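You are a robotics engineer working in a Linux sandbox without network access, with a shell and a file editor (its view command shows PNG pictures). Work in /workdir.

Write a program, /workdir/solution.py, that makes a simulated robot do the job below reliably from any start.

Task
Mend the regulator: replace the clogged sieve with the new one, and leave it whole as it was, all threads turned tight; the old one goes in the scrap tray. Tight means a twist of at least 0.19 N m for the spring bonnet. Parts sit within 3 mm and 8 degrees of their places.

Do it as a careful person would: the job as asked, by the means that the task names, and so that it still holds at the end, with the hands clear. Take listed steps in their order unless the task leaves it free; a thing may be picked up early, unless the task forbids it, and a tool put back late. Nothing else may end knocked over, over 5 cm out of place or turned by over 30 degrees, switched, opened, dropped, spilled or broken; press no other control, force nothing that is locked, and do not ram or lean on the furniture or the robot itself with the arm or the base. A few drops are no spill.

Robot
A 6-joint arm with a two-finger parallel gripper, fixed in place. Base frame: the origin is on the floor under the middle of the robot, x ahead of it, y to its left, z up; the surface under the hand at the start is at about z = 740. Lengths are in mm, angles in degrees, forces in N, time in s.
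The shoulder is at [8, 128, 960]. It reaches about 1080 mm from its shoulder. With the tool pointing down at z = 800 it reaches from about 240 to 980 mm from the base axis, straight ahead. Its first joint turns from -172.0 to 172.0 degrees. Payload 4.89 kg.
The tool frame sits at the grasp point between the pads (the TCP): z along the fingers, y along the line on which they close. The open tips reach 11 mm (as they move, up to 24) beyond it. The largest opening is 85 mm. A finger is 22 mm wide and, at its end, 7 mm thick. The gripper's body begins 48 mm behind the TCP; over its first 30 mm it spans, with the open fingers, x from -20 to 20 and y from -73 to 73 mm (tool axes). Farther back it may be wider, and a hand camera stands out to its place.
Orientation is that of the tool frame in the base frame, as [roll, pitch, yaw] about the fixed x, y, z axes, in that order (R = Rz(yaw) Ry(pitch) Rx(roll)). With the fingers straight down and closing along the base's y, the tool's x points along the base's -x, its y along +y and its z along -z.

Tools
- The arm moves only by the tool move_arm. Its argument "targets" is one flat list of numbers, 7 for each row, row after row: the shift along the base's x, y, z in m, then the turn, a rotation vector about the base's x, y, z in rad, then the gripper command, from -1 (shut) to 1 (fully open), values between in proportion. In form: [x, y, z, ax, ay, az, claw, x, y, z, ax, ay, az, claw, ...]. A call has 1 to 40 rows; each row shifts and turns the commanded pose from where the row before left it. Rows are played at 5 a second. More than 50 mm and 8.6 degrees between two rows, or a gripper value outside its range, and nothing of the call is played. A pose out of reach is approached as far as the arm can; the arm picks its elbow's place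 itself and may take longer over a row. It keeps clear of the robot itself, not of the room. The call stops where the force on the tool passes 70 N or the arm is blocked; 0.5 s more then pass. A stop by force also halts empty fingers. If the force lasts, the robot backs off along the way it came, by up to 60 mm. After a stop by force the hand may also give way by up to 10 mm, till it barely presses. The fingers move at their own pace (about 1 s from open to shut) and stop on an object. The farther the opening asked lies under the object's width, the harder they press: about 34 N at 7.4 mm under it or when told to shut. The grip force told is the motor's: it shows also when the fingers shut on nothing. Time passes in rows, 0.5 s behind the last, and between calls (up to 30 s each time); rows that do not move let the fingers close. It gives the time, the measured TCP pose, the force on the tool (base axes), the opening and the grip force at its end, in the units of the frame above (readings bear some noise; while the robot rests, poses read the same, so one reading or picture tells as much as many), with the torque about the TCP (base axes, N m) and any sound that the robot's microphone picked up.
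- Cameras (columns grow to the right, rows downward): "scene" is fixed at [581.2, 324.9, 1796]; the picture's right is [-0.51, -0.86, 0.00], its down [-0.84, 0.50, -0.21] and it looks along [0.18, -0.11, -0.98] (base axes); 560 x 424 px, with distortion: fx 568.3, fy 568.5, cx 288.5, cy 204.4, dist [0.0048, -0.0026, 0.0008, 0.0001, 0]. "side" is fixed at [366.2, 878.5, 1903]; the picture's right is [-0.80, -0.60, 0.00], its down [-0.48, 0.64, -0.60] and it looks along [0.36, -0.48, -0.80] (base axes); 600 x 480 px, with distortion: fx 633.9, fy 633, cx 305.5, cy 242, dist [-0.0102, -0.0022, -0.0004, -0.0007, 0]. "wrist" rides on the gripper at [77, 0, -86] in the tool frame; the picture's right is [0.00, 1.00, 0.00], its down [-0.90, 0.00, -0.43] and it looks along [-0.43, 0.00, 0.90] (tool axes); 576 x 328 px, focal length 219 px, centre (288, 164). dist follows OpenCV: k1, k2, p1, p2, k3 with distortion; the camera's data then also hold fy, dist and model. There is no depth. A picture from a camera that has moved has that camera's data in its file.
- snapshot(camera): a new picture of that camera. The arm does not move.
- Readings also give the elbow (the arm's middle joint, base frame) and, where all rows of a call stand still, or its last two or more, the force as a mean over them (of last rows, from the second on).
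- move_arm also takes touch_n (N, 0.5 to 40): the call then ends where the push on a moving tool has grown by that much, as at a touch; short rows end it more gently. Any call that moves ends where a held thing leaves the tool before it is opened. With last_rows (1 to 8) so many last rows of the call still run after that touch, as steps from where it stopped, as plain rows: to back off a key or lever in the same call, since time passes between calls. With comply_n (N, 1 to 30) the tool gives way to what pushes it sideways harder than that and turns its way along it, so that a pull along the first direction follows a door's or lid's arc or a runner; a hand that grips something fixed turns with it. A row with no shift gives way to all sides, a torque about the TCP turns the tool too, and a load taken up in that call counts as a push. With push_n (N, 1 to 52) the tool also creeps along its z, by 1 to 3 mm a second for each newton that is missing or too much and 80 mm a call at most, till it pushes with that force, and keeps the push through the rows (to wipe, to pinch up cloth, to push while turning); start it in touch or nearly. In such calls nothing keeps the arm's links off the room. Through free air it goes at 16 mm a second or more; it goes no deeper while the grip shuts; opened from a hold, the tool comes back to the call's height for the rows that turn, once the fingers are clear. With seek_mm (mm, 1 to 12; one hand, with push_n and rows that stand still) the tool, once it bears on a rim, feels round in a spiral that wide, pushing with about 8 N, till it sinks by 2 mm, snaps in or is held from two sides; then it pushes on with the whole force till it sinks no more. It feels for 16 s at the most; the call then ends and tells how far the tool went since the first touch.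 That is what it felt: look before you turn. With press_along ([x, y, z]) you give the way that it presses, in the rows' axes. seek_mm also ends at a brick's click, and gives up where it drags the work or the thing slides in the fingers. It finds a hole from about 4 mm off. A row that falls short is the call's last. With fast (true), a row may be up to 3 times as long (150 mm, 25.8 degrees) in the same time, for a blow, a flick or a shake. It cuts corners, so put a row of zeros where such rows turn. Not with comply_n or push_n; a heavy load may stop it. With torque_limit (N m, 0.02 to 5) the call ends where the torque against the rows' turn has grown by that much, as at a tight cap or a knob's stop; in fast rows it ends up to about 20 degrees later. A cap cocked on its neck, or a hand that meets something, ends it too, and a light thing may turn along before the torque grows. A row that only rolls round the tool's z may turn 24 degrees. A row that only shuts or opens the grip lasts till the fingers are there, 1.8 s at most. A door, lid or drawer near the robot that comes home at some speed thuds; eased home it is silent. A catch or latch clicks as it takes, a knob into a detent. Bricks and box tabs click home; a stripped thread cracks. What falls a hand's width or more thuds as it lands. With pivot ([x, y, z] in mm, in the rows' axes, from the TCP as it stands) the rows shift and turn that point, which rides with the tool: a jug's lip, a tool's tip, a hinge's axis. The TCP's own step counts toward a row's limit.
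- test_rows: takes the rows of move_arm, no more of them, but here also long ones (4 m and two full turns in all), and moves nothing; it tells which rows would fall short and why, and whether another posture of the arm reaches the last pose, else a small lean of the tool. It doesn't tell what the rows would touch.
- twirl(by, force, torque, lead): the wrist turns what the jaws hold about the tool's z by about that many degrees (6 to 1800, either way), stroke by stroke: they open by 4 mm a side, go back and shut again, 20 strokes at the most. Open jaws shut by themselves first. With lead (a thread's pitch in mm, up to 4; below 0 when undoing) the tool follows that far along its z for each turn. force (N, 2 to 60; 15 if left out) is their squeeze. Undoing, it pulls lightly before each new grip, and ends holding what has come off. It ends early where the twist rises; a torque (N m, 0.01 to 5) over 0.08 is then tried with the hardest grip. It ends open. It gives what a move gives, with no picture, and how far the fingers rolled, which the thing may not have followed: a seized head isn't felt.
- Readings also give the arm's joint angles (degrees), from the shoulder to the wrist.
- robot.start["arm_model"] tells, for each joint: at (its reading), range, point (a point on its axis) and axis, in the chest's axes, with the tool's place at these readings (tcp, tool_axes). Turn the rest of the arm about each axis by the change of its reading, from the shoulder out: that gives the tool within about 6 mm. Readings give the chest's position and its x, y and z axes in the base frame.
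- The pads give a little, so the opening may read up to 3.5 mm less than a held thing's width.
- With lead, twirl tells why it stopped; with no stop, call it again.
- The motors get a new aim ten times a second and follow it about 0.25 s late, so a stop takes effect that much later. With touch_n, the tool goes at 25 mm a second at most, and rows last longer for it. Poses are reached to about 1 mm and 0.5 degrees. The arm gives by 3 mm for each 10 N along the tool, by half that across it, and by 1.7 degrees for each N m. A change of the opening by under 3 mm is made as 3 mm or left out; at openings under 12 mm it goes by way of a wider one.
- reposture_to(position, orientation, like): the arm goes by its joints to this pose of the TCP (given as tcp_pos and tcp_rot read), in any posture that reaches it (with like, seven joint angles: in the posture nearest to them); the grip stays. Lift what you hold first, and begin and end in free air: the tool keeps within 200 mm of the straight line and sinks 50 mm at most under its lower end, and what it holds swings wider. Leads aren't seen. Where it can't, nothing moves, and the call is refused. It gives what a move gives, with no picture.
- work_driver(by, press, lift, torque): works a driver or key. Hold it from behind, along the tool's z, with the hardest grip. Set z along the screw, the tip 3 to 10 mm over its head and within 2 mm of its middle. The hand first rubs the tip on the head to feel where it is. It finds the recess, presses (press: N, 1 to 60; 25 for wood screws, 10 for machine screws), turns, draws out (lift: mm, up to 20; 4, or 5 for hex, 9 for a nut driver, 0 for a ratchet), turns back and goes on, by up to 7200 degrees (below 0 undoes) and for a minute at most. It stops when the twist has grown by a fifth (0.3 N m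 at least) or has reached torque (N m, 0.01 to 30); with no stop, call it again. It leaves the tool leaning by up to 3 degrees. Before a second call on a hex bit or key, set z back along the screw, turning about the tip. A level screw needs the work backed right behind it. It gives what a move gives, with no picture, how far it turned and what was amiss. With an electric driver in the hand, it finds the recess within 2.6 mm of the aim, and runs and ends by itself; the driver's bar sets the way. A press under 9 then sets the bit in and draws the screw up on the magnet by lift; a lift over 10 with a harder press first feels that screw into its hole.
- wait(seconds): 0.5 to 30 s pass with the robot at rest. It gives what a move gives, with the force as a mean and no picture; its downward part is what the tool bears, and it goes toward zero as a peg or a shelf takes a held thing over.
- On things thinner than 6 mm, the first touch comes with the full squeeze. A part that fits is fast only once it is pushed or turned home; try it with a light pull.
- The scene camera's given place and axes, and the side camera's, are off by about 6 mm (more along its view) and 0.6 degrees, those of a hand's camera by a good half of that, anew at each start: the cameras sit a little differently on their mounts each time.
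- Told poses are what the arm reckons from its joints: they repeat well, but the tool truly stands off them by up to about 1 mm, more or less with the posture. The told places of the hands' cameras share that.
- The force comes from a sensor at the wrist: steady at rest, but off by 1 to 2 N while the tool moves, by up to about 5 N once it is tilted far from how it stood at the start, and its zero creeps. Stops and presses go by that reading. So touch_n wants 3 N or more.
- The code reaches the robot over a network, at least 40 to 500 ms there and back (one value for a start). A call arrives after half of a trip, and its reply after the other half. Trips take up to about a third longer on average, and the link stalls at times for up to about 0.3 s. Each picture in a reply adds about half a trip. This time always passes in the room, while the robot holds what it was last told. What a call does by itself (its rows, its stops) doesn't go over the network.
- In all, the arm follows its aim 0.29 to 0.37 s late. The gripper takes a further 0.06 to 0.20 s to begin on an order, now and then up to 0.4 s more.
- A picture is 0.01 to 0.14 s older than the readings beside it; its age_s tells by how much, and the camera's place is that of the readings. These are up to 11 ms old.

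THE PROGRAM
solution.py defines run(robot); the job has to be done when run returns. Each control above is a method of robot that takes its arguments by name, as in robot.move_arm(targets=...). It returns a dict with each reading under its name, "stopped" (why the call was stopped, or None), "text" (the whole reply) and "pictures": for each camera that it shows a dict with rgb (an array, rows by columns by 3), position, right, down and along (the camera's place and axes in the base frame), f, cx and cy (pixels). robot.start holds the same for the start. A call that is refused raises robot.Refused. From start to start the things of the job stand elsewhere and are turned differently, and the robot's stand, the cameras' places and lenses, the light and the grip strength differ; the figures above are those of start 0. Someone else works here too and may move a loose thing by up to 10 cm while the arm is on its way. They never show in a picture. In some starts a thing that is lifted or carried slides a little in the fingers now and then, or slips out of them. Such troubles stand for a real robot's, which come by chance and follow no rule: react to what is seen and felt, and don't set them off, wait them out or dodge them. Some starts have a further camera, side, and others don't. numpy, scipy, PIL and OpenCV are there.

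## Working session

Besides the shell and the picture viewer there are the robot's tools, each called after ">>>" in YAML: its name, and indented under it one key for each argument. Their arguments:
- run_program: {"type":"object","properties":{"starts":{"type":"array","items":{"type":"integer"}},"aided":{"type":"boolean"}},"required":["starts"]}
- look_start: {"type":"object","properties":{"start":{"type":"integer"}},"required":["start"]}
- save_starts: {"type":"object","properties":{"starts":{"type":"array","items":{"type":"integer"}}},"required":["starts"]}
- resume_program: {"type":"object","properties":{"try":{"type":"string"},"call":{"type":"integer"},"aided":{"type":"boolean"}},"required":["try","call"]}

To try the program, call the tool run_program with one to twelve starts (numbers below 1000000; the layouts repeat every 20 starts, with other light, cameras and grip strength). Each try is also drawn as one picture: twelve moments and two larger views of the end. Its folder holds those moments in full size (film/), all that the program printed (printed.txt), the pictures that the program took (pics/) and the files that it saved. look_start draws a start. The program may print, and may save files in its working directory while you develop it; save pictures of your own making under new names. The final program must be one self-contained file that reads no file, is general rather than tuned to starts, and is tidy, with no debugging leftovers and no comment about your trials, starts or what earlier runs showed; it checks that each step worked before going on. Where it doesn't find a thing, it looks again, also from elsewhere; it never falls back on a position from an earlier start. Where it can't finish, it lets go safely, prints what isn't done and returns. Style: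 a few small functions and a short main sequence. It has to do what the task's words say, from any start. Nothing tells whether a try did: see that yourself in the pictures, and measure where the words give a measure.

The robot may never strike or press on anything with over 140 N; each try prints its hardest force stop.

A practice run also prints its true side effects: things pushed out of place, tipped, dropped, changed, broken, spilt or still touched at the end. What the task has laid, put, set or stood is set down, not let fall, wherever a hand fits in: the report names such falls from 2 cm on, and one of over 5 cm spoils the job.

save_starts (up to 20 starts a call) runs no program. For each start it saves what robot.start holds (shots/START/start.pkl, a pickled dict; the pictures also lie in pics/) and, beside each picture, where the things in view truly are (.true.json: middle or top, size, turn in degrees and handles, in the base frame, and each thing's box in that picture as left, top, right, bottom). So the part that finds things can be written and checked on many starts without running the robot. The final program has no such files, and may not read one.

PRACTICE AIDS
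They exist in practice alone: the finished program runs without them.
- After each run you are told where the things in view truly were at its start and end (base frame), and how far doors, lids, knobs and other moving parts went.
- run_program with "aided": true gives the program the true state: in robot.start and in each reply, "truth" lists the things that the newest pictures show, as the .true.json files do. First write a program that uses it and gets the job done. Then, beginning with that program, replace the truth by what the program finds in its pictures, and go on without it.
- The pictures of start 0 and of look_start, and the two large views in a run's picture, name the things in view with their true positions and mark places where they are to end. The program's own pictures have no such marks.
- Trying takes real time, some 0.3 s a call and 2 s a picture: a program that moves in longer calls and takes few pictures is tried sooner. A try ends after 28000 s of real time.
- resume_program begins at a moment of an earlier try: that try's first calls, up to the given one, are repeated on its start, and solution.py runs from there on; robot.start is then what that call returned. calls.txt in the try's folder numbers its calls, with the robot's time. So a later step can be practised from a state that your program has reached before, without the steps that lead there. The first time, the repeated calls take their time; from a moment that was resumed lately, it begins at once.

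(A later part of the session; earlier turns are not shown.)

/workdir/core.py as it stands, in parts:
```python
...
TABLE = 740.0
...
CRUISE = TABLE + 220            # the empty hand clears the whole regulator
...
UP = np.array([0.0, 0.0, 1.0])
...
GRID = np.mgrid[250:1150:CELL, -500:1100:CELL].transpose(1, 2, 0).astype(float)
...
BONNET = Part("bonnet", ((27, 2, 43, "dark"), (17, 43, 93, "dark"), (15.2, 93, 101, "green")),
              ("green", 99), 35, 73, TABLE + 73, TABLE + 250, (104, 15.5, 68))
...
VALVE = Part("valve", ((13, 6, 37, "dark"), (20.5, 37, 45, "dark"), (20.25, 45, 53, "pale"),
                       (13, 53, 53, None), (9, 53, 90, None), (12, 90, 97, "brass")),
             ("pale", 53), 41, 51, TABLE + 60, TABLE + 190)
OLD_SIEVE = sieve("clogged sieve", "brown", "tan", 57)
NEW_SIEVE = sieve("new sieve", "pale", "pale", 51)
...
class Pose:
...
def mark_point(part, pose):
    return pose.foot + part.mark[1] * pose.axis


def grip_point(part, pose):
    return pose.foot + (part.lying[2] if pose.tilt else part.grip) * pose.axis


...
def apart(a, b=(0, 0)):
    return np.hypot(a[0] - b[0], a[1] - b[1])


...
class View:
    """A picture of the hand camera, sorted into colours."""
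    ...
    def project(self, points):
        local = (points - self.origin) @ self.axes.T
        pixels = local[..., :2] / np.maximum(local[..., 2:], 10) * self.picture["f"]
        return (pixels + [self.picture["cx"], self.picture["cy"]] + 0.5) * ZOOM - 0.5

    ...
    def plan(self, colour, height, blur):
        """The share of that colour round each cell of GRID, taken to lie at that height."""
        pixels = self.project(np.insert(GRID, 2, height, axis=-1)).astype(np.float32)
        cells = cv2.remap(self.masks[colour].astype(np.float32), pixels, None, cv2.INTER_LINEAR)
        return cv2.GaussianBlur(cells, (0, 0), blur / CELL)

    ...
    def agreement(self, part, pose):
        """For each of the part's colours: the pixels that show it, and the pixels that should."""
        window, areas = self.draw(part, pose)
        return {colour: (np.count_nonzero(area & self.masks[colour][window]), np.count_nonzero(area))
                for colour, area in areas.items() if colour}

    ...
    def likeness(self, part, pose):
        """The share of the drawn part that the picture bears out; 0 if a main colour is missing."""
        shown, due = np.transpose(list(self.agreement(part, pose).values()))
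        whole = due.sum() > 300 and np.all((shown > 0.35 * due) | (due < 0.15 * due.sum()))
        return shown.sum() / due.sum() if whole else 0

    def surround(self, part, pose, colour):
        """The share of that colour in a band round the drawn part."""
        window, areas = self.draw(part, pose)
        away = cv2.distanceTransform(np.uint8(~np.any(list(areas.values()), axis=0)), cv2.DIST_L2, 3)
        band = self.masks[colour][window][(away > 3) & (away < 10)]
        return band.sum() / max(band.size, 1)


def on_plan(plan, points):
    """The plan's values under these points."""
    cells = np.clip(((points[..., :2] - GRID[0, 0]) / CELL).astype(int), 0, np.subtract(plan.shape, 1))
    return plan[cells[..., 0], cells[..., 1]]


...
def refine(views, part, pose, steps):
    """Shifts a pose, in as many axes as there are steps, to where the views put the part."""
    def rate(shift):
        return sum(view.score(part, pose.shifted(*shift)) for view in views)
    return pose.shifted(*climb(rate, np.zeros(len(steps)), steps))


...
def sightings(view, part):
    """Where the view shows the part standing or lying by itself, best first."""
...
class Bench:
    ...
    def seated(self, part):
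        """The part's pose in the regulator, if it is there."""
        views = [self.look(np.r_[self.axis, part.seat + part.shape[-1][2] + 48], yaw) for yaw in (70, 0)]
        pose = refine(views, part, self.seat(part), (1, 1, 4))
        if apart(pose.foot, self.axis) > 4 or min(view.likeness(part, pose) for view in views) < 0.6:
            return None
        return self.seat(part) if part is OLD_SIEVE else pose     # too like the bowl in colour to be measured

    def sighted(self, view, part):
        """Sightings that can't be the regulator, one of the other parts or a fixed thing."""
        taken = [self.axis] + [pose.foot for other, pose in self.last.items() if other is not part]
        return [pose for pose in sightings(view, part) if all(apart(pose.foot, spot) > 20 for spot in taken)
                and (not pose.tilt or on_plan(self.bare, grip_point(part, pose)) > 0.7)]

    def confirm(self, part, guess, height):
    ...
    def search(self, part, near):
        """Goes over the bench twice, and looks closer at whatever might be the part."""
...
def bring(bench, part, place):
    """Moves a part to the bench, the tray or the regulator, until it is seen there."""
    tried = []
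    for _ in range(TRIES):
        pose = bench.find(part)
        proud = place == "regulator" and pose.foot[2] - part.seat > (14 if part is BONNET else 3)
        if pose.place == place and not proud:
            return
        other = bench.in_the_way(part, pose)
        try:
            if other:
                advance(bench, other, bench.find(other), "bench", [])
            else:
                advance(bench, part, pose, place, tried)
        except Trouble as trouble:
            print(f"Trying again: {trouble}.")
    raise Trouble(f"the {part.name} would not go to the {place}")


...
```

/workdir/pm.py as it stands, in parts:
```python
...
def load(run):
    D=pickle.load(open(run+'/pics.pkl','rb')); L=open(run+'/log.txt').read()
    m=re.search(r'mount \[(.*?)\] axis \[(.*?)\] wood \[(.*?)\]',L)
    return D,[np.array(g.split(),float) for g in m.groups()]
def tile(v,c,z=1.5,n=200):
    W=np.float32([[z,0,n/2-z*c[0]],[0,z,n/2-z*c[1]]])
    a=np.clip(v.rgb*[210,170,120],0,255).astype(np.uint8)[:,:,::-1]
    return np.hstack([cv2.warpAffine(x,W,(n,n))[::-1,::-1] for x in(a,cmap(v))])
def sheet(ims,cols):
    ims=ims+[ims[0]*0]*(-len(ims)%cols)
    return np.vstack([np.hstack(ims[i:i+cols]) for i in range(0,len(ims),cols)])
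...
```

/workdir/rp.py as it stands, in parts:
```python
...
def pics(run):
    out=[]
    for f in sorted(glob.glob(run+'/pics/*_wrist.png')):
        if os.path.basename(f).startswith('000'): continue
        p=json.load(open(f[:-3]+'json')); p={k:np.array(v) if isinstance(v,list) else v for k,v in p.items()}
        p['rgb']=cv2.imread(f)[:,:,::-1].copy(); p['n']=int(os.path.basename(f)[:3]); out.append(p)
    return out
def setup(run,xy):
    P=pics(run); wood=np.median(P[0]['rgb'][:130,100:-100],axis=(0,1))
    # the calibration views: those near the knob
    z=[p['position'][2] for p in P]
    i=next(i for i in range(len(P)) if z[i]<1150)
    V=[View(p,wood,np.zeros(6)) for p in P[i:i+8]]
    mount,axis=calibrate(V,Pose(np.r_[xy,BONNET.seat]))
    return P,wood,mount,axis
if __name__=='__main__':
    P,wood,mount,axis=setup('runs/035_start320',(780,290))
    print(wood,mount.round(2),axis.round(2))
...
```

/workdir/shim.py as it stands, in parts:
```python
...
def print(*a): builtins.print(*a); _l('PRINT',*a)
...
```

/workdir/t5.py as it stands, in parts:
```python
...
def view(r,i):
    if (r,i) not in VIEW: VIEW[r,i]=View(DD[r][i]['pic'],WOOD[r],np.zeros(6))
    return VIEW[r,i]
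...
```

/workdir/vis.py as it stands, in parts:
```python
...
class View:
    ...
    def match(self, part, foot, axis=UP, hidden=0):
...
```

View /workdir/m.png

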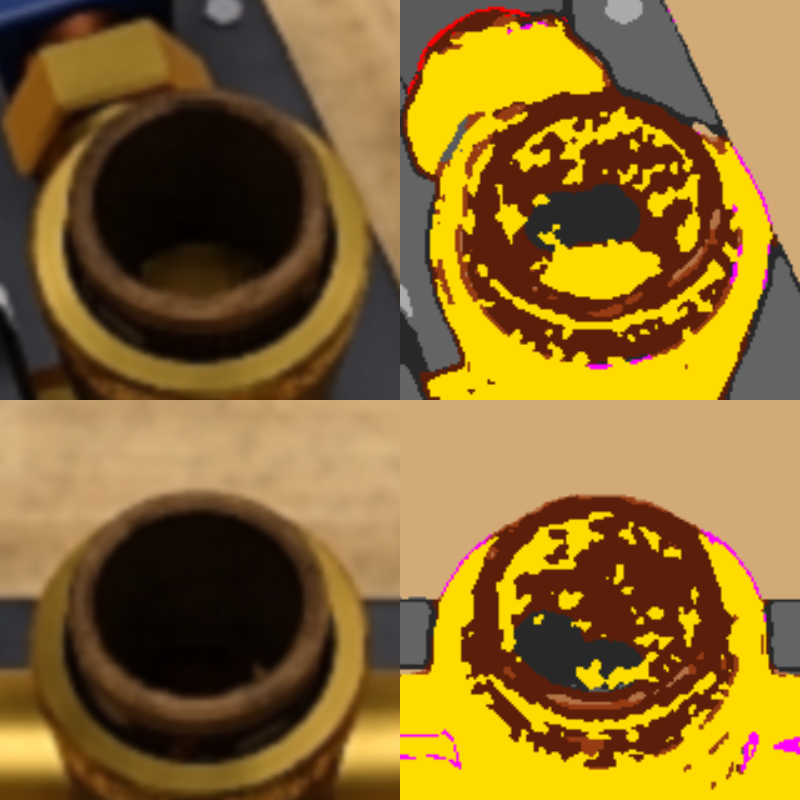

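```bash
cd /workdir && ls runs/*/pics.pkl | wc -l; grep -l "seated clogged" runs/*/log.txt | wc -l; grep -h " seated " runs/*/log.txt | sed 's/.*seated //; s/<regulator.*/IN/' | sort | uniq -c; grep " seated .*None" runs/*/log.txt | cut -c1-120 | head -70; nproc; du -sh runs; df -h /workdir | tail -1
```

```text
86
80
    278 bonnet -> IN
     11 bonnet -> None 
     80 clogged sieve -> IN
     23 clogged sieve -> None 
     67 new sieve -> IN
     19 new sieve -> None 
    154 valve -> IN
      6 valve -> None 
runs/013_start42/log.txt: 208.5 #107 seated clogged sieve -> None 
runs/014_start41/log.txt: 248.7 #132 seated clogged sieve -> None 
runs/014_start41/log.txt: 532.3 #265 seated clogged sieve -> None 
runs/015_start45/log.txt: 248.8 #113 seated valve -> None 
runs/015_start47/log.txt: 409.1 #196 seated bonnet -> None 
runs/015_start47/log.txt: 441.6 #217 seated bonnet -> None 
runs/015_start52/log.txt: 229.6 #114 seated valve -> None 
runs/015_start58/log.txt: 250.6 #114 seated valve -> None 
runs/018_start43/log.txt: 262.5 #135 seated clogged sieve -> None 
runs/018_start44/log.txt: 276.5 #135 seated clogged sieve -> None 
runs/018_start44/log.txt: 375.1 #180 seated new sieve -> None 
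runs/018_start44/log.txt: 559.3 #257 seated bonnet -> None 
runs/018_start45/log.txt: 206.7 #91 seated bonnet -> None 
runs/018_start45/log.txt: 327.9 #146 seated clogged sieve -> None 
runs/018_start46/log.txt: 271.0 #138 seated clogged sieve -> None 
runs/018_start46/log.txt: 381.5 #195 seated new sieve -> None 
runs/018_start52/log.txt: 279.7 #135 seated clogged sieve -> None 
runs/018_start58/log.txt: 307.3 #135 seated clogged sieve -> None 
runs/023_start43/log.txt: 259.8 #136 seated clogged sieve -> None 
runs/023_start44/log.txt: 275.2 #136 seated clogged sieve -> None 
runs/023_start44/log.txt: 395.5 #188 seated new sieve -> None 
runs/023_start44/log.txt: 487.1 #229 seated new sieve -> None 
runs/023_start44/log.txt: 616.0 #290 seated bonnet -> None 
runs/023_start45/log.txt: 303.5 #135 seated clogged sieve -> None 
runs/023_start45/log.txt: 379.3 #167 seated clogged sieve -> None 
runs/023_start46/log.txt: 268.4 #139 seated clogged sieve -> None 
runs/023_start46/log.txt: 358.4 #184 seated new sieve -> None 
runs/023_start46/log.txt: 750.4 #325 seated bonnet -> None 
runs/023_start52/log.txt: 310.9 #155 seated clogged sieve -> None 
runs/023_start52/log.txt: 445.0 #215 seated new sieve -> None 
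runs/023_start52/log.txt: 501.1 #245 seated new sieve -> None 
runs/023_start58/log.txt: 304.1 #136 seated clogged sieve -> None 
runs/024_start67/log.txt: 365.1 #152 seated new sieve -> None 
runs/024_start67/log.txt: 424.4 #178 seated new sieve -> None 
runs/025_start101/log.txt: 313.8 #152 seated new sieve -> None 
runs/025_start107/log.txt: 227.5 #118 seated valve -> None 
runs/031_start124/log.txt: 246.9 #111 seated valve -> None 
runs/031_start125/log.txt: 373.1 #176 seated new sieve -> None 
runs/031_start126/log.txt: 355.3 #188 seated bonnet -> None 
runs/032_start116/log.txt: 256.2 #136 seated clogged sieve -> None 
runs/032_start116/log.txt: 351.8 #180 seated new sieve -> None 
runs/032_start116/log.txt: 564.0 #268 seated bonnet -> None 
runs/032_start43/log.txt: 255.7 #136 seated clogged sieve -> None 
runs/032_start43/log.txt: 397.9 #199 seated new sieve -> None 
runs/032_start43/log.txt: 516.6 #245 seated new sieve -> None 
runs/032_start43/log.txt: 556.9 #268 seated new sieve -> None 
runs/032_start43/log.txt: 681.3 #329 seated bonnet -> None 
runs/032_start45/log.txt: 322.0 #147 seated clogged sieve -> None 
runs/032_start45/log.txt: 499.1 #221 seated clogged sieve -> None 
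runs/032_start46/log.txt: 288.6 #151 seated clogged sieve -> None 
runs/032_start46/log.txt: 387.4 #195 seated new sieve -> None 
runs/032_start46/log.txt: 607.1 #284 seated bonnet -> None 
runs/032_start52/log.txt: 294.7 #148 seated clogged sieve -> None 
runs/032_start52/log.txt: 393.4 #192 seated new sieve -> None 
runs/032_start52/log.txt: 560.5 #265 seated new sieve -> None 
runs/032_start52/log.txt: 706.4 #327 seated bonnet -> None 
runs/032_start58/log.txt: 301.0 #136 seated clogged sieve -> None 
runs/032_start58/log.txt: 406.8 #180 seated new sieve -> None 
runs/033_start138/log.txt: 259.9 #129 seated valve -> None 
2
6.2G	runs
/dev/vda        252G  7.9G   74G  10% /
```

```bash
cd /workdir && cat > rp2.py <<'EOF'
from rp import *
P,wood,mount,axis=setup('runs/035_start320',(780,290))
ims=[]
for p in P:
    if 165<=p['n']<=217:
        v=View(p,wood,mount)
        for q in sightings(v,OLD_SIEVE):
            print(p['n'],q.foot.round(),q.tilt,round(q.heading),round(v.likeness(OLD_SIEVE,q),2),round(v.surround(OLD_SIEVE,q,'ground'),2),{k:(int(a),int(b)) for k,(a,b) in v.agreement(OLD_SIEVE,q).items()})
            t=np.ascontiguousarray(tile(v,v.project(mark_point(OLD_SIEVE,q)),1.5)); cv2.putText(t,str(p['n']),(2,12),0,.4,(255,255,255)); ims.append(t)
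cv2.imwrite('m.png',sheet(ims,3))
EOF
python3 rp2.py; cat drop.py
```

```text
169 [ 966. -481.  758.] 90 75 0.79 0.49 {'shade': (298, 324), 'brown': (1033, 1400), 'tan': (184, 195)}
171 [840. 301. 740.] 0.0 0 0.98 0.49 {'shade': (279, 287), 'brown': (699, 710), 'tan': (180, 180)}
178 [645. 307. 758.] 90 174 0.67 0.68 {'shade': (157, 265), 'brown': (911, 1413), 'tan': (155, 161)}
180 [874. 268. 740.] 0.0 0 0.81 0.59 {'shade': (77, 198), 'brown': (631, 704), 'tan': (130, 130)}
180 [625. 277. 758.] 90 116 0.68 0.69 {'shade': (121, 184), 'brown': (657, 1006), 'tan': (106, 114)}
185 [647. 275. 758.] 90 180 0.86 0.7 {'shade': (202, 245), 'brown': (1478, 1711), 'tan': (132, 143)}
190 [628. 204. 758.] 90 272 0.75 0.95 {'shade': (890, 916), 'brown': (330, 869), 'tan': (566, 594)}
190 [ 703. -366.  740.] 0.0 0 0.72 0.77 {'shade': (598, 753), 'brown': (145, 310), 'tan': (362, 467)}
190 [ 646. -366.  740.] 0.0 0 0.72 0.75 {'shade': (725, 909), 'brown': (28, 145), 'tan': (415, 561)}
190 [ 850. -367.  740.] 0.0 0 0.65 0.8 {'shade': (378, 479), 'brown': (291, 600), 'tan': (230, 302)}
194 [ 714. -369.  740.] 0.0 0 0.81 0.75 {'shade': (705, 888), 'brown': (40, 64), 'tan': (471, 551)}
194 [ 862. -368.  740.] 0.0 0 0.69 0.79 {'shade': (457, 586), 'brown': (268, 529), 'tan': (289, 360)}
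197 [ 744. -370.  740.] 0.0 0 0.81 0.74 {'shade': (1343, 1775), 'brown': (283, 443), 'tan': (1067, 1121)}
197 [ 989. -461.  758.] 90 190 0.68 0.52 {'shade': (263, 501), 'brown': (1160, 1703), 'tan': (293, 324)}
212 [ 788. -369.  740.] 0.0 0 0.76 0.75 {'shade': (1266, 1678), 'brown': (340, 590), 'tan': (930, 1056)}
215 [ 968. -483.  758.] 90 87 0.91 0.49 {'shade': (363, 382), 'brown': (1099, 1228), 'tan': (221, 245)}
217 [ 970. -481.  758.] 90 85 0.86 0.51 {'shade': (383, 430), 'brown': (1167, 1378), 'tan': (231, 262)}


# ======== practice harness: lets parts fall once
_rng=[None]; _dropped=set(); _lower=set_down
def _droplower(self,part,tcp,yaw,lean,place):
    if _rng[0] is None: _rng[0]=np.random.default_rng(int(abs(self.position[0]*1e4)))
    g=_rng[0]; h=self
    if part in DROP and part not in _dropped and lean==0 and (part is not BONNET or place=='regulator'):
        _dropped.add(part); h.go(np.r_[h.position[:2],part.carry],step=15)
        xy=(h.position+(tcp-h.position)*(g.uniform(.35,.6) if part is OLD_SIEVE else g.uniform(0,.2)))[:2]
        h.go(np.r_[xy,part.carry],step=25)
        h.go(np.r_[xy,g.uniform(870,910)],yaw+g.uniform(-60,60),g.uniform(-20,20),step=25); h.move(opening=85,rest=2); _l('DROPPED',part.name); raise Trouble('practice drop')
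    return _lower(self,part,tcp,yaw,lean,place)
set_down=_droplower
DROP=(OLD_SIEVE,NEW_SIEVE,BONNET)
```

View /workdir/m.png

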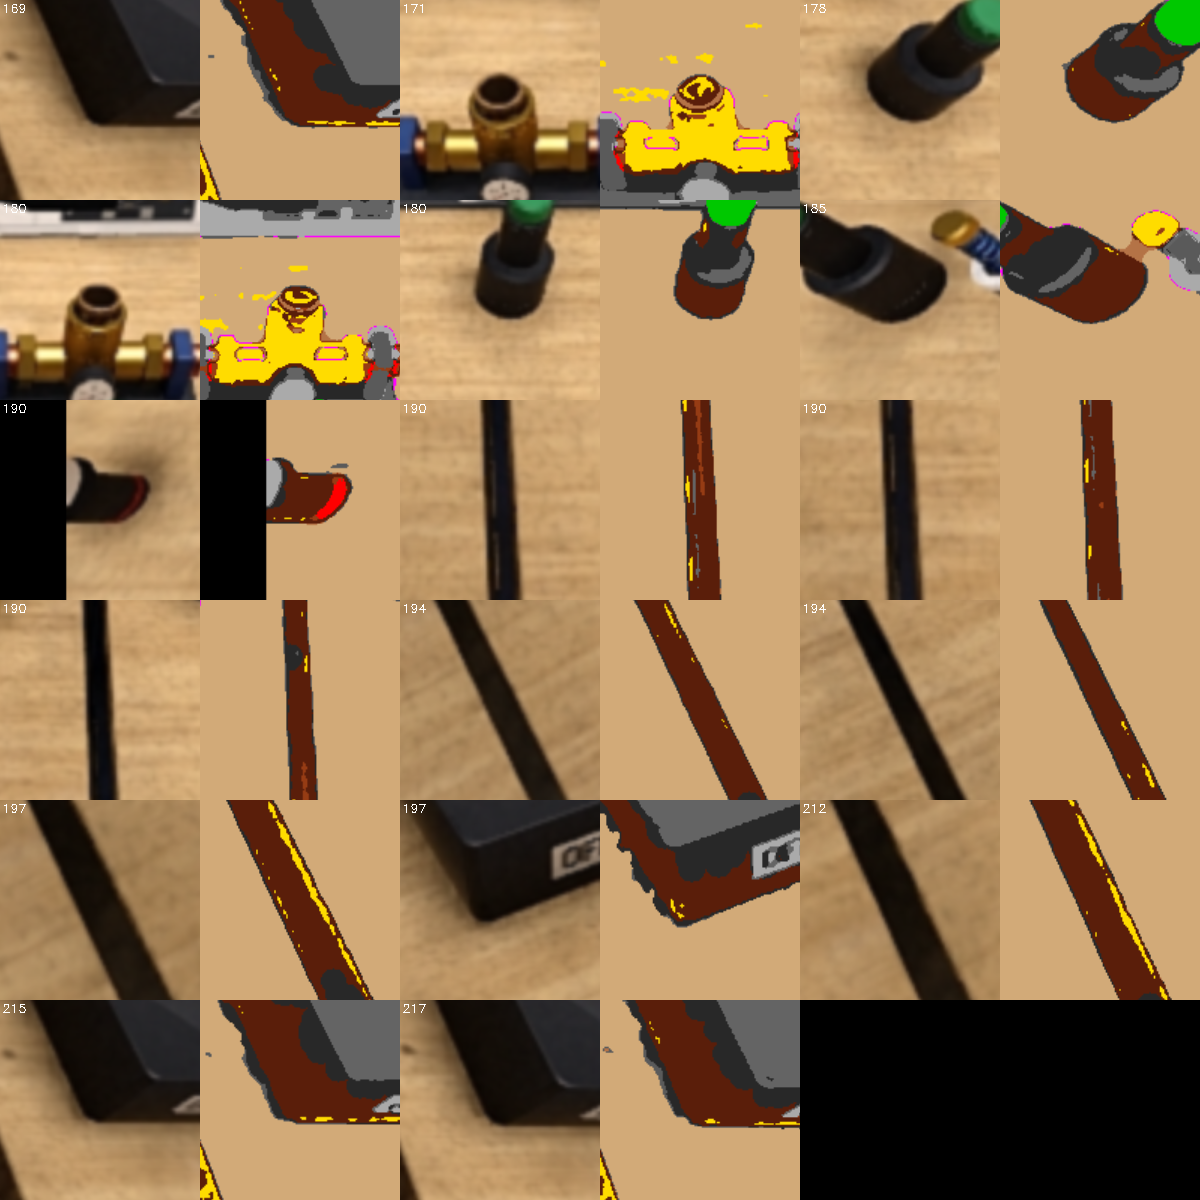

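```bash
cd /workdir && cat > ds.py <<'EOF'
# collects the two views of every seated() call with its label
import re,glob,pickle,os
from pm import *
S=[]
for f in sorted(glob.glob('runs/*/pics.pkl')):
    run=os.path.dirname(f)
    try: D,(mount,axis,wood)=load(run)
    except Exception as e: continue
    for l in open(run+'/log.txt'):
        m=re.match(r'\s*([\d.]+) #\d+ seated (.*?) -> (\S+)(.*)',l)
        if not m: continue
        t=float(m[1]); i=min(range(len(D)),key=lambda i:abs(D[i]['t']-t))
        S.append(dict(run=run,t=t,part=m[2],inn=m[3]!='None',pics=[D[i-1]['pic'],D[i]['pic']],truth=D[i]['truth'],mount=mount,axis=axis,wood=wood))
pickle.dump(S,open('seated.pkl','wb')); print(len(S))
EOF
python3 ds.py
cat > ds2.py <<'EOF'
from pm import *
S=pickle.load(open('seated.pkl','rb'))
rows=[]
for s in S:
    if 'sieve' not in s['part']: continue
    if s['part']=='new sieve' and s['inn']: kind='new in'
    elif s['inn']: kind='old in'
    else: kind='empty'
    V=[View(p,s['wood'],s['mount']) for p in s['pics']]
    seat=Pose(np.r_[s['axis'],OLD_SIEVE.seat],'regulator')
    L=[v.likeness(OLD_SIEVE,seat) for v in V]
    A=[{k:round(a/max(b,1),2) for k,(a,b) in v.agreement(OLD_SIEVE,seat).items()} for v in V]
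    q=refine(V,OLD_SIEVE,seat,(1,1,4)); L2=[v.likeness(OLD_SIEVE,q) for v in V]
    rows.append((kind,min(L),s['run'],s['t'],np.round(L,2),[tuple(float(x) for x in a.values()) for a in A],(q.foot-seat.foot).round(1),round(min(L2),2)))
for kind in ('old in','empty','new in'):
    R=sorted([r for r in rows if r[0]==kind],key=lambda r:r[1],reverse=kind!='old in')
    print(kind,len(R),np.percentile([r[1] for r in R],[0,10,50,90,100]).round(2))
    for r in R[:8]: print('  ',*r[2:])
    print('  offsets',np.percentile([np.hypot(*r[6][:2]) for r in R],[0,10,50,90,100]).round(2),'refined L',np.percentile([r[7] for r in R],[0,10,50,90,100]).round(2))
EOF
python3 ds2.py
```

```text
638
old in 80 [0.97 0.98 0.99 1.   1.  ]
   runs/031_start116 218.0 [0.98 0.97] [(0.89, 0.98, 1.0), (0.86, 0.96, 1.0)] [0.1 0.4 1.6] 0.97
   runs/025_start102 236.1 [0.97 0.97] [(0.83, 0.99, 1.0), (0.93, 0.95, 1.0)] [0.  0.2 1.1] 0.96
   runs/032_start46 250.5 [0.98 0.97] [(0.9, 0.98, 1.0), (0.84, 0.98, 1.0)] [0.1 0.2 1.8] 0.97
   runs/015_start46 221.2 [0.98 0.97] [(0.92, 0.98, 1.0), (0.83, 0.99, 1.0)] [0.4 0.1 2. ] 0.97
   runs/032_start116 218.9 [0.98 0.98] [(0.85, 0.99, 1.0), (0.86, 0.99, 1.0)] [-0.   0.2  1.8] 0.96
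   runs/031_start125 252.5 [0.98 0.98] [(1.0, 0.93, 1.0), (1.0, 0.95, 1.0)] [-0.4 -0.5  4. ] 0.96
   runs/026_start103 263.2 [0.99 0.98] [(0.97, 0.99, 1.0), (0.86, 0.99, 1.0)] [-0.2 -0.1  1.4] 0.97
   runs/023_start52 270.6 [1.   0.98] [(1.0, 0.99, 1.0), (0.98, 0.95, 1.0)] [-0.2 -0.8  3. ] 0.95
  offsets [0.1  0.22 1.24 2.67 3.89] refined L [0.93 0.95 0.97 0.98 0.99]
empty 42 [0.   0.   0.   0.   0.81]
   runs/013_start42 208.5 [0.81 0.93] [(0.75, 0.77, 0.85), (0.84, 0.88, 0.98)] [ 0.3  0.2 -0.2] 0.81
   runs/014_start41 248.7 [0 0] [(0.0, 0.0, 0.86), (0.0, 0.02, 0.88)] [ 2.9 -3.6  0. ] 0
   runs/014_start41 532.3 [0 0] [(0.0, 0.0, 1.0), (0.0, 0.01, 1.0)] [-2.5 -8.  -3.8] 0
   runs/018_start43 262.5 [0 0] [(0.0, 0.01, 0.82), (0.0, 0.02, 0.58)] [ 0.6  2.5 -7.2] 0
   runs/018_start44 276.5 [0 0] [(0.0, 0.03, 0.79), (0.0, 0.05, 0.82)] [-3.2 -2.  -1. ] 0
   runs/018_start44 375.1 [0 0] [(0.0, 0.02, 0.84), (0.01, 0.04, 0.89)] [-3.8 -1.5 -2. ] 0
   runs/018_start45 327.9 [0 0] [(0.0, 0.06, 0.62), (0.0, 0.03, 0.87)] [ 9.4 -0.4 -7.4] 0
   runs/018_start46 271.0 [0 0] [(0.0, 0.0, 0.8), (0.0, 0.0, 0.85)] [ 2.3  0.3 -5. ] 0
  offsets [ 0.36  2.34  7.35 11.01 14.1 ] refined L [0.   0.   0.   0.   0.81]
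new in 67 [0. 0. 0. 0. 0.]
   runs/014_start41 362.9 [0 0] [(0.0, 0.0, 1.0), (0.0, 0.0, 1.0)] [-0.4  1.   0. ] 0
   runs/014_start42 297.4 [0 0] [(0.0, 0.0, 1.0), (0.0, 0.0, 1.0)] [ 0.  -0.5  0. ] 0
   runs/015_start40 350.2 [0 0] [(0.0, 0.01, 1.0), (0.0, 0.01, 1.0)] [1.4 0.9 0. ] 0
   runs/015_start43 299.6 [0 0] [(0.0, 0.0, 1.0), (0.0, 0.0, 1.0)] [-1.  0.  0.] 0
   runs/015_start44 313.1 [0 0] [(0.0, 0.0, 1.0), (0.0, 0.0, 1.0)] [ 1.9 -1.1  0. ] 0
   runs/015_start46 310.0 [0 0] [(0.0, 0.0, 1.0), (0.0, 0.0, 1.0)] [-0.5  0.3  0. ] 0
   runs/015_start47 344.0 [0 0] [(0.0, 0.02, 1.0), (0.0, 0.0, 1.0)] [0.7 0.9 0. ] 0
   runs/015_start48 403.3 [0 0] [(0.0, 0.01, 1.0), (0.0, 0.0, 1.0)] [1.  0.5 0. ] 0
  offsets [0.14 0.61 1.5  5.82 7.65] refined L [0. 0. 0. 0. 0.]
```

```bash
cd /workdir && cat > ds3.py <<'EOF'
from pm import *
S=pickle.load(open('seated.pkl','rb'))
PP={p.name:p for p in (BONNET,VALVE,NEW_SIEVE)}
rows={}
for s in S:
    if s['part'] not in PP: continue
    part=PP[s['part']]
    V=[View(p,s['wood'],s['mount']) for p in s['pics']]
    seat=Pose(np.r_[s['axis'],part.seat],'regulator')
    q=refine(V,part,seat,(1,1,4)); L=min(v.likeness(part,q) for v in V); L0=min(v.likeness(part,seat) for v in V)
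    rows.setdefault((s['part'],s['inn']),[]).append((apart(q.foot,seat.foot),q.foot[2]-part.seat,L,L0,s['run'][5:],s['t']))
for k,R in rows.items():
    A=np.array([r[:4] for r in R]); print(k,len(R))
    for i,n in enumerate(('off','dz','L','L0')): print('   ',n,np.percentile(A[:,i],[0,2,10,50,90,98,100]).round(2))
    if k[1]:
        print('    lowest L',[(r[4],r[5],round(r[2],2)) for r in sorted(R,key=lambda r:r[2])[:4]])
        print('    most off',[(r[4],r[5],round(r[0],2)) for r in sorted(R,key=lambda r:-r[0])[:4]])
        print('    most dz',[(r[4],r[5],round(r[1],2)) for r in sorted(R,key=lambda r:-r[1])[:4]])
EOF
python3 ds3.py
cat > rp3.py <<'EOF'
from rp import *
P,wood,mount,axis=setup('runs/035_start320',(780,290))
bare=np.zeros(GRID.shape[:2])
for p in P:
    if p['n']>217: break
    v=View(p,wood,mount)
    if p['position'][2]-86>CRUISE+50: bare=np.maximum(bare,v.plan('ground',TABLE,8))
    if p['n']>=165:
        for q in sightings(v,OLD_SIEVE): print(p['n'],q.foot.round(),q.tilt,'bare',on_plan(bare,grip_point(OLD_SIEVE,q)).round(2))
cv2.imwrite('m.png',cv2.resize(np.uint8(bare*255)[::-1,::-1],None,fx=2,fy=2))
EOF
python3 rp3.py
```

```text
('bonnet', True) 278
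    off [0.03 0.19 0.45 0.78 1.11 1.28 1.52]
    dz [-1.12 -1.   -0.5   0.31  6.    6.25  6.75]
    L [0.96 0.96 0.97 0.97 0.98 0.98 0.98]
    L0 [0.95 0.96 0.96 0.97 0.98 0.98 0.98]
    lowest L [('032_start46', 830.8, np.float64(0.96)), ('014_start42', 47.2, np.float64(0.96)), ('031_start126', 472.4, np.float64(0.96)), ('031_start122', 59.8, np.float64(0.96))]
    most off [('031_start124', 485.1, np.float64(1.52)), ('013_start41', 45.2, np.float64(1.43)), ('033_start128', 57.8, np.float64(1.36)), ('023_start43', 50.4, np.float64(1.35))]
    most dz [('027_start101', 454.8, np.float64(6.75)), ('025_start105', 134.4, np.float64(6.62)), ('031_start124', 485.1, np.float64(6.5)), ('033_start135', 416.3, np.float64(6.5))]
('valve', True) 154
    off [0.   0.   0.11 0.42 1.04 1.36 1.4 ]
    dz [-2.25 -2.   -1.5  -0.5   0.12  1.    1.75]
    L [0.85 0.86 0.87 0.89 0.92 0.92 0.93]
    L0 [0.84 0.85 0.86 0.88 0.9  0.91 0.91]
    lowest L [('015_start46', 350.7, np.float64(0.85)), ('015_start50', 188.8, np.float64(0.85)), ('032_start46', 203.8, np.float64(0.86)), ('018_start45', 229.0, np.float64(0.86))]
    most off [('032_start43', 650.1, np.float64(1.4)), ('015_start46', 350.7, np.float64(1.39)), ('031_start117', 425.3, np.float64(1.38)), ('026_start112', 347.1, np.float64(1.36))]
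    most dz [('027_start112', 172.8, np.float64(1.75)), ('032_start46', 203.8, np.float64(1.75)), ('013_start41', 154.7, np.float64(1.0)), ('015_start46', 350.7, np.float64(1.0))]
('new sieve', True) 67
    off [0.   0.15 0.27 0.58 0.97 1.07 1.3 ]
    dz [0.25 0.54 0.95 1.5  2.05 2.25 2.38]
    L [0.96 0.97 0.98 0.99 0.99 1.   1.  ]
    L0 [0.96 0.97 0.98 0.99 1.   1.   1.  ]
    lowest L [('032_start58', 465.1, np.float64(0.96)), ('024_start58', 362.4, np.float64(0.97)), ('033_start131', 325.8, np.float64(0.97)), ('023_start44', 538.5, np.float64(0.97))]
    most off [('026_start113', 452.8, np.float64(1.3)), ('015_start55', 369.3, np.float64(1.07)), ('025_start105', 364.1, np.float64(1.06)), ('025_start111', 315.0, np.float64(1.05))]
    most dz [('031_start122', 363.7, np.float64(2.38)), ('027_start114', 327.6, np.float64(2.25)), ('031_start124', 369.2, np.float64(2.25)), ('033_start134', 334.6, np.float64(2.25))]
('valve', False) 6
    off [0.48 0.51 0.64 1.17 1.57 1.61 1.63]
    dz [-59.   -58.9  -58.5  -57.5  -56.25 -56.05 -56.  ]
    L [0. 0. 0. 0. 0. 0. 0.]
    L0 [0. 0. 0. 0. 0. 0. 0.]
('bonnet', False) 11
    off [0.   0.   0.   0.03 0.06 0.08 0.09]
    dz [-78.75 -78.75 -78.75 -78.62 -78.25 -78.15 -78.12]
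    L [0. 0. 0. 0. 0. 0. 0.]
    L0 [0. 0. 0. 0. 0. 0. 0.]
('new sieve', False) 19
    off [ 1.03  1.07  1.34  3.69  8.82  9.74 10.14]
    dz [-16.   -15.64 -14.6   -7.    -2.4   -1.36  -1.  ]
    L [0. 0. 0. 0. 0. 0. 0.]
    L0 [0. 0. 0. 0. 0. 0. 0.]
169 [ 966. -481.  758.] 90 bare 0.31
171 [840. 301. 740.] 0.0 bare 0.83
178 [645. 307. 758.] 90 bare 1.0
180 [874. 268. 740.] 0.0 bare 1.0
180 [625. 277. 758.] 90 bare 1.0
185 [647. 275. 758.] 90 bare 1.0
190 [628. 204. 758.] 90 bare 1.0
190 [ 703. -366.  740.] 0.0 bare 0.3
190 [ 646. -366.  740.] 0.0 bare 0.24
190 [ 850. -367.  740.] 0.0 bare 0.28
194 [ 714. -369.  740.] 0.0 bare 0.39
194 [ 862. -368.  740.] 0.0 bare 0.31
197 [ 744. -370.  740.] 0.0 bare 0.38
197 [ 989. -461.  758.] 90 bare 0.3
212 [ 788. -369.  740.] 0.0 bare 0.41
215 [ 968. -483.  758.] 90 bare 0.38
217 [ 970. -481.  758.] 90 bare 0.36
```

View /workdir/m.png

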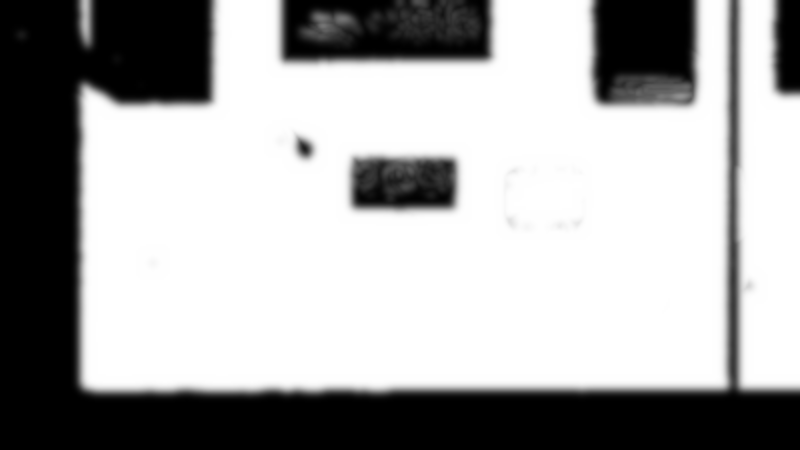

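```bash
cd /workdir && cp core.py core_v5.py && python3 - <<'EOF'
s=open('core.py').read()
def rep(a,b):
    global s
    assert s.count(a)==1,a
    s=s.replace(a,b)
rep('''        pose = refine(views, part, self.seat(part), (1, 1, 4))
        if apart(pose.foot, self.axis) > 4 or min(view.likeness(part, pose) for view in views) < 0.6:
            return None
        return self.seat(part) if part is OLD_SIEVE else pose     # too like the bowl in colour to be measured
''','''        pose = self.seat(part)
        if part is not OLD_SIEVE:       # that one is too like the bowl in colour to be measured
            pose = refine(views, part, pose, (1, 1, 4))
        there = apart(pose.foot, self.axis) < 4 and min(view.likeness(part, pose) for view in views) > 0.6
        return pose if there else None
''')
rep('''        return [pose for pose in sightings(view, part) if all(apart(pose.foot, spot) > 20 for spot in taken)
                and (not pose.tilt or on_plan(self.bare, grip_point(part, pose)) > 0.7)]
''','''        poses = [pose for pose in sightings(view, part) if all(apart(pose.foot, spot) > 20 for spot in taken)]
        return [pose for pose in poses if on_plan(self.bare, grip_point(part, pose)) > 0.7
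                or not (pose.tilt or part is OLD_SIEVE)]
''')
rep("(14 if part is BONNET else 3)","(14 if part is BONNET else 4.5)")
open('core.py','w').write(s)
EOF
cat > audit.py <<'EOF'
import re,sys,glob,numpy as np
V={}
def add(k,v,w): V.setdefault(k,[]).append((v,w))
for pat in sys.argv[1:]:
  for f in sorted(glob.glob(f'runs/{pat}_*/log.txt')):
    run=f.split('/')[1]; T=0
    for l in open(f):
        w=run+'@'+l.split()[0] if l.strip() else run
        m=re.search(r'confirm (.*?) <.*> (\d+)\.\d+ -> <(\w+).* t(\d+) .* L ([\d.]+)',l)
        if m: add(f'confirm L {m[1]} {m[2]} {m[3]} t{m[4]}',-float(m[5]),w)
        m=re.search(r'astray (.*?) <(\w+).*-> \[\s*(\S+)\s+(\S+?)\s*\] share ([\d.]+)',l)
        if m:
            add(f'astray {m[1]} {m[2]}',max(float(m[3]),float(m[4])),w); add(f'share {m[1]} {m[2]}',-float(m[5]),w)
        m=re.search(r'set_down (.*?) \[.* (bench|tray|regulator) -> None high (\S+)',l)
        if m: add(f'high {m[1]} {m[2]}',float(m[3]),w)
        m=re.search(r'snug\s+-> ([\d.]+)',l)
        if m: T=float(m[1])
    add('twist',-T,run)
for k in sorted(V):
    a=np.array([v for v,_ in V[k]]); a=np.clip(a,-99,99)
    print(f'{k:46s} n={len(a):3d}',np.abs(np.percentile(a,[0,50,90,100])).round(2) if a.max()<=0 else np.percentile(a,[0,50,90,100]).round(2),[(w[4:].replace('start',''),abs(v)) for v,w in sorted(V[k],reverse=True)[:3]])
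EOF
python3 audit.py 031 033 026 027 | cut -c1-190
```

```text
astray bonnet bench                            n= 66 [ 0.1   1.    2.15 12.6 ] [('113@231.2', 12.6), ('117@186.7', 4.2), ('122@205.4', 2.6)]
astray bonnet regulator                        n=102 [0.1  1.05 3.99 4.5 ] [('126@389.7', 4.5), ('115@521.9', 4.5), ('132@453.5', 4.4)]
astray clogged sieve regulator                 n=  5 [0.4 1.9 2.  2. ] [('113@324.8', 2.0), ('101@253.3', 2.0), ('112@237.4', 1.9)]
astray clogged sieve tray                      n= 33 [0.2  1.   1.76 2.9 ] [('113@345.2', 2.9), ('101@305.0', 2.8), ('112@256.4', 2.5)]
astray new sieve bench                         n= 65 [ 0.   1.1 99.  99. ] [('137@402.2', inf), ('137@397.4', inf), ('130@290.4', inf)]
astray new sieve regulator                     n= 32 [0.1  0.5  1.08 1.5 ] [('122@351.6', 1.5), ('131@315.2', 1.2), ('113@440.4', 1.2)]
astray valve bench                             n= 65 [0.1 0.6 1.2 1.7] [('119@238.6', 1.7), ('126@200.1', 1.6), ('117@233.2', 1.6)]
astray valve regulator                         n= 67 [0.   0.7  1.28 1.9 ] [('135@367.9', 1.9), ('112@186.7', 1.7), ('132@410.0', 1.4)]
confirm L bonnet 1100 bench t0                 n=  1 [0.83 0.83 0.83 0.83] [('126@361.4', 0.83)]
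confirm L bonnet 960 bench t0                  n= 66 [0.96 0.93 0.9  0.8 ] [('101@180.7', 0.8), ('116@353.1', 0.85), ('125@470.6', 0.86)]
confirm L clogged sieve 960 tray t0            n= 64 [1.   1.   0.98 0.95] [('116@471.9', 0.95), ('138@549.8', 0.97), ('101@309.9', 0.97)]
confirm L new sieve 1100 bench t0              n= 34 [1.   0.94 0.84 0.76] [('101@42.0', 0.76), ('103@41.4', 0.83), ('114@41.1', 0.84)]
confirm L new sieve 960 bench t0               n= 93 [1.   0.99 0.87 0.78] [('101@365.6', 0.78), ('101@340.5', 0.82), ('101@415.6', 0.83)]
confirm L valve 1100 bench t0                  n=  2 [0.78 0.78 0.77 0.77] [('124@254.8', 0.77), ('138@267.4', 0.78)]
confirm L valve 960 bench t0                   n= 66 [0.88 0.82 0.76 0.67] [('120@384.8', 0.67), ('120@229.5', 0.67), ('138@271.6', 0.69)]
high bonnet bench                              n= 12 [0.7  2.4  3.08 3.2 ] [('132@192.4', 3.2), ('134@185.2', 3.1), ('137@205.2', 2.9)]
high bonnet regulator                          n= 12 [5.7  6.3  6.69 8.2 ] [('131@395.2', 8.2), ('138@446.6', 6.7), ('136@446.0', 6.6)]
high clogged sieve tray                        n= 12 [-3.8 -0.1  0.2  0.3] [('139@251.2', 0.3), ('137@343.3', 0.2), ('136@301.0', 0.2)]
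high new sieve bench                           n=  5 [-0.4 -0.1  0.2  0.4] [('137@396.0', 0.4), ('133@357.9', 0.1), ('130@289.4', 0.1)]
high new sieve regulator                       n= 12 [4.5  6.15 6.69 6.8 ] [('138@357.7', 6.8), ('136@358.5', 6.7), ('133@397.9', 6.6)]
high valve bench                               n= 12 [-1.8   0.    0.29  4.4 ] [('134@231.3', 4.4), ('139@202.9', 0.3), ('130@192.7', 0.2)]
high valve regulator                           n= 12 [-0.2   0.15  0.38  3.7 ] [('132@408.7', 3.7), ('129@349.5', 0.4), ('138@404.0', 0.2)]
share bonnet bench                             n= 66 [0.99 0.97 0.91 0.54] [('113@231.2', 0.54), ('131@379.1', 0.88), ('138@429.4', 0.89)]
share bonnet regulator                         n=102 [0.98 0.95 0.86 0.78] [('138@464.2', 0.78), ('138@448.3', 0.81), ('132@453.5', 0.85)]
share clogged sieve regulator                  n=  5 [1.   1.   0.99 0.99] [('101@253.3', 0.99), ('113@324.8', 1.0), ('112@237.4', 1.0)]
share clogged sieve tray                       n= 33 [0.96 0.88 0.76 0.64] [('103@301.4', 0.64), ('116@254.1', 0.7), ('130@241.5', 0.72)]
share new sieve bench                          n= 65 [1.   0.83 0.08 0.  ] [('125@359.4', 0.0), ('101@659.7', 0.08), ('101@610.4', 0.08)]
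share new sieve regulator                      n= 32 [1.   0.96 0.89 0.79] [('131@315.2', 0.79), ('138@359.8', 0.86), ('119@337.2', 0.88)]
share valve bench                              n= 65 [1.   0.96 0.9  0.87] [('103@250.2', 0.87), ('138@246.0', 0.88), ('117@233.2', 0.88)]
share valve regulator                          n= 67 [1.   0.97 0.93 0.88] [('138@405.3', 0.88), ('136@404.8', 0.91), ('112@337.1', 0.91)]
twist                                          n= 34 [0.59 0.34 0.33 0.  ] [('116', 0), ('101', 0), ('103', 0.07)]
```

```bash
cd /workdir && grep -h "confirm valve" runs/031_start120/log.txt runs/033_start138/log.txt | cut -c1-200; grep -H "astray new sieve.*inf" runs/03[13]*/log.txt | cut -c1-170; cat > lv.py <<'EOF'
from pm import *
import glob
R=[]
for f in sorted(glob.glob('runs/0[23]*/log.txt')):
    run=f[:-8]
    if run[5:8] not in('025','026','027','031','032','033'): continue
    L=[re.search(r'confirm valve <.*> (\d+)\.\d+ -> <bench \[(.*?)\] t0 .* L ([\d.]+) pic (\d+)',l) for l in open(f)]
    L=[m for m in L if m]
    if not L: continue
    D,(mount,axis,wood)=load(run)
    for m in L:
        v=View(D[int(m[4])]['pic'],wood,mount); q=Pose(np.array(m[2].split(),float))
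        R.append((v.likeness(VALVE,q),run,m[1],{k:(round(float(a/b),2),int(b)) for k,(a,b) in v.agreement(VALVE,q).items()},tile(v,v.project(q.foot+70*UP),2)))
R.sort(key=lambda r:r[0]); print(len(R),np.percentile([r[0] for r in R],[0,2,5,10,50]).round(2))
for r in R[:7]+R[-2:]: print(round(r[0],2),*r[1:4])
cv2.imwrite('m.png',sheet([r[4] for r in R[:7]+R[-2:]],3))
EOF
python3 lv.py
```

```text
 229.5 #112 confirm valve <bench [634. 176. 740.] t0 h0> 960.00 -> <bench [634.  176.5 740. ] t0 h0> L 0.67 pic 24 ERR [ 0.  -0.5  0. ] tilt 0
 384.8 #172 confirm valve <bench [634.  176.5 740. ] t0 h0> 960.00 -> <bench [635. 177. 740.] t0 h0> L 0.67 pic 39 ERR [1. 0. 0.] tilt 0
 251.4 #124 confirm valve <bench [534.  76. 740.] t0 h0> 960.00 -> None 
 267.4 #134 confirm valve <bench [535.  75. 740.] t0 h0> 1100.00 -> <bench [533.8  75.  740. ] t0 h0> L 0.78 pic 28
 271.6 #137 confirm valve <bench [533.8  75.  740. ] t0 h0> 960.00 -> <bench [534.5  75.8 740. ] t0 h0> L 0.69 pic 29 ERR [-0.5  0.8  0. ] tilt 0
 376.2 #181 confirm valve <bench [534.5  75.8 740. ] t0 h0> 960.00 -> <bench [534.5  75.2 740. ] t0 h0> L 0.75 pic 41 ERR [-0.5  0.2  0. ] tilt 0
runs/031_start121/log.txt: 366.8 #150 astray new sieve <bench [526. 228. 740.] t0 h0> -> [inf inf] share 0.10 pic 33
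runs/031_start121/log.txt: 372.4 #153 astray new sieve <bench [526. 228. 740.] t0 h0> -> [inf inf] share 0.11 pic 34
runs/031_start125/log.txt: 359.4 #168 astray new sieve <bench [539. 263. 740.] t0 h0> -> [inf inf] share 0.00 pic 35
runs/033_start130/log.txt: 290.4 #150 astray new sieve <bench [490. 264. 740.] t0 h0> -> [inf inf] share 0.25 pic 33
runs/033_start137/log.txt: 397.4 #177 astray new sieve <bench [590. 508. 740.] t0 h0> -> [inf inf] share 0.17 pic 37
runs/033_start137/log.txt: 402.2 #180 astray new sieve <bench [590. 508. 740.] t0 h0> -> [inf inf] share 0.15 pic 38
102 [0.67 0.69 0.75 0.77 0.82]
0.67 runs/031_start120 960 {'dark': (0.0, 35), 'pale': (1.0, 2014), 'brass': (0.4, 2404)}
0.67 runs/031_start120 960 {'dark': (0.0, 30), 'pale': (1.0, 2078), 'brass': (0.4, 2454)}
0.69 runs/033_start138 960 {'dark': (0.0, 58), 'pale': (1.0, 1915), 'brass': (0.45, 2364)}
0.71 runs/025_start107 960 {'dark': (0.0, 29), 'pale': (1.0, 2110), 'brass': (0.47, 2484)}
0.73 runs/033_start130 960 {'dark': (0.0, 39), 'pale': (0.99, 1894), 'brass': (0.53, 2225)}
0.75 runs/033_start138 960 {'dark': (0.0, 52), 'pale': (0.99, 1962), 'brass': (0.57, 2370)}
0.76 runs/031_start122 960 {'dark': (0.0, 51), 'pale': (1.0, 1907), 'brass': (0.57, 2296)}
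0.88 runs/031_start118 960 {'dark': (0.0, 55), 'pale': (1.0, 1898), 'brass': (0.8, 2302)}
0.88 runs/025_start108 960 {'dark': (0.0, 32), 'pale': (1.0, 2104), 'brass': (0.79, 2494)}
```

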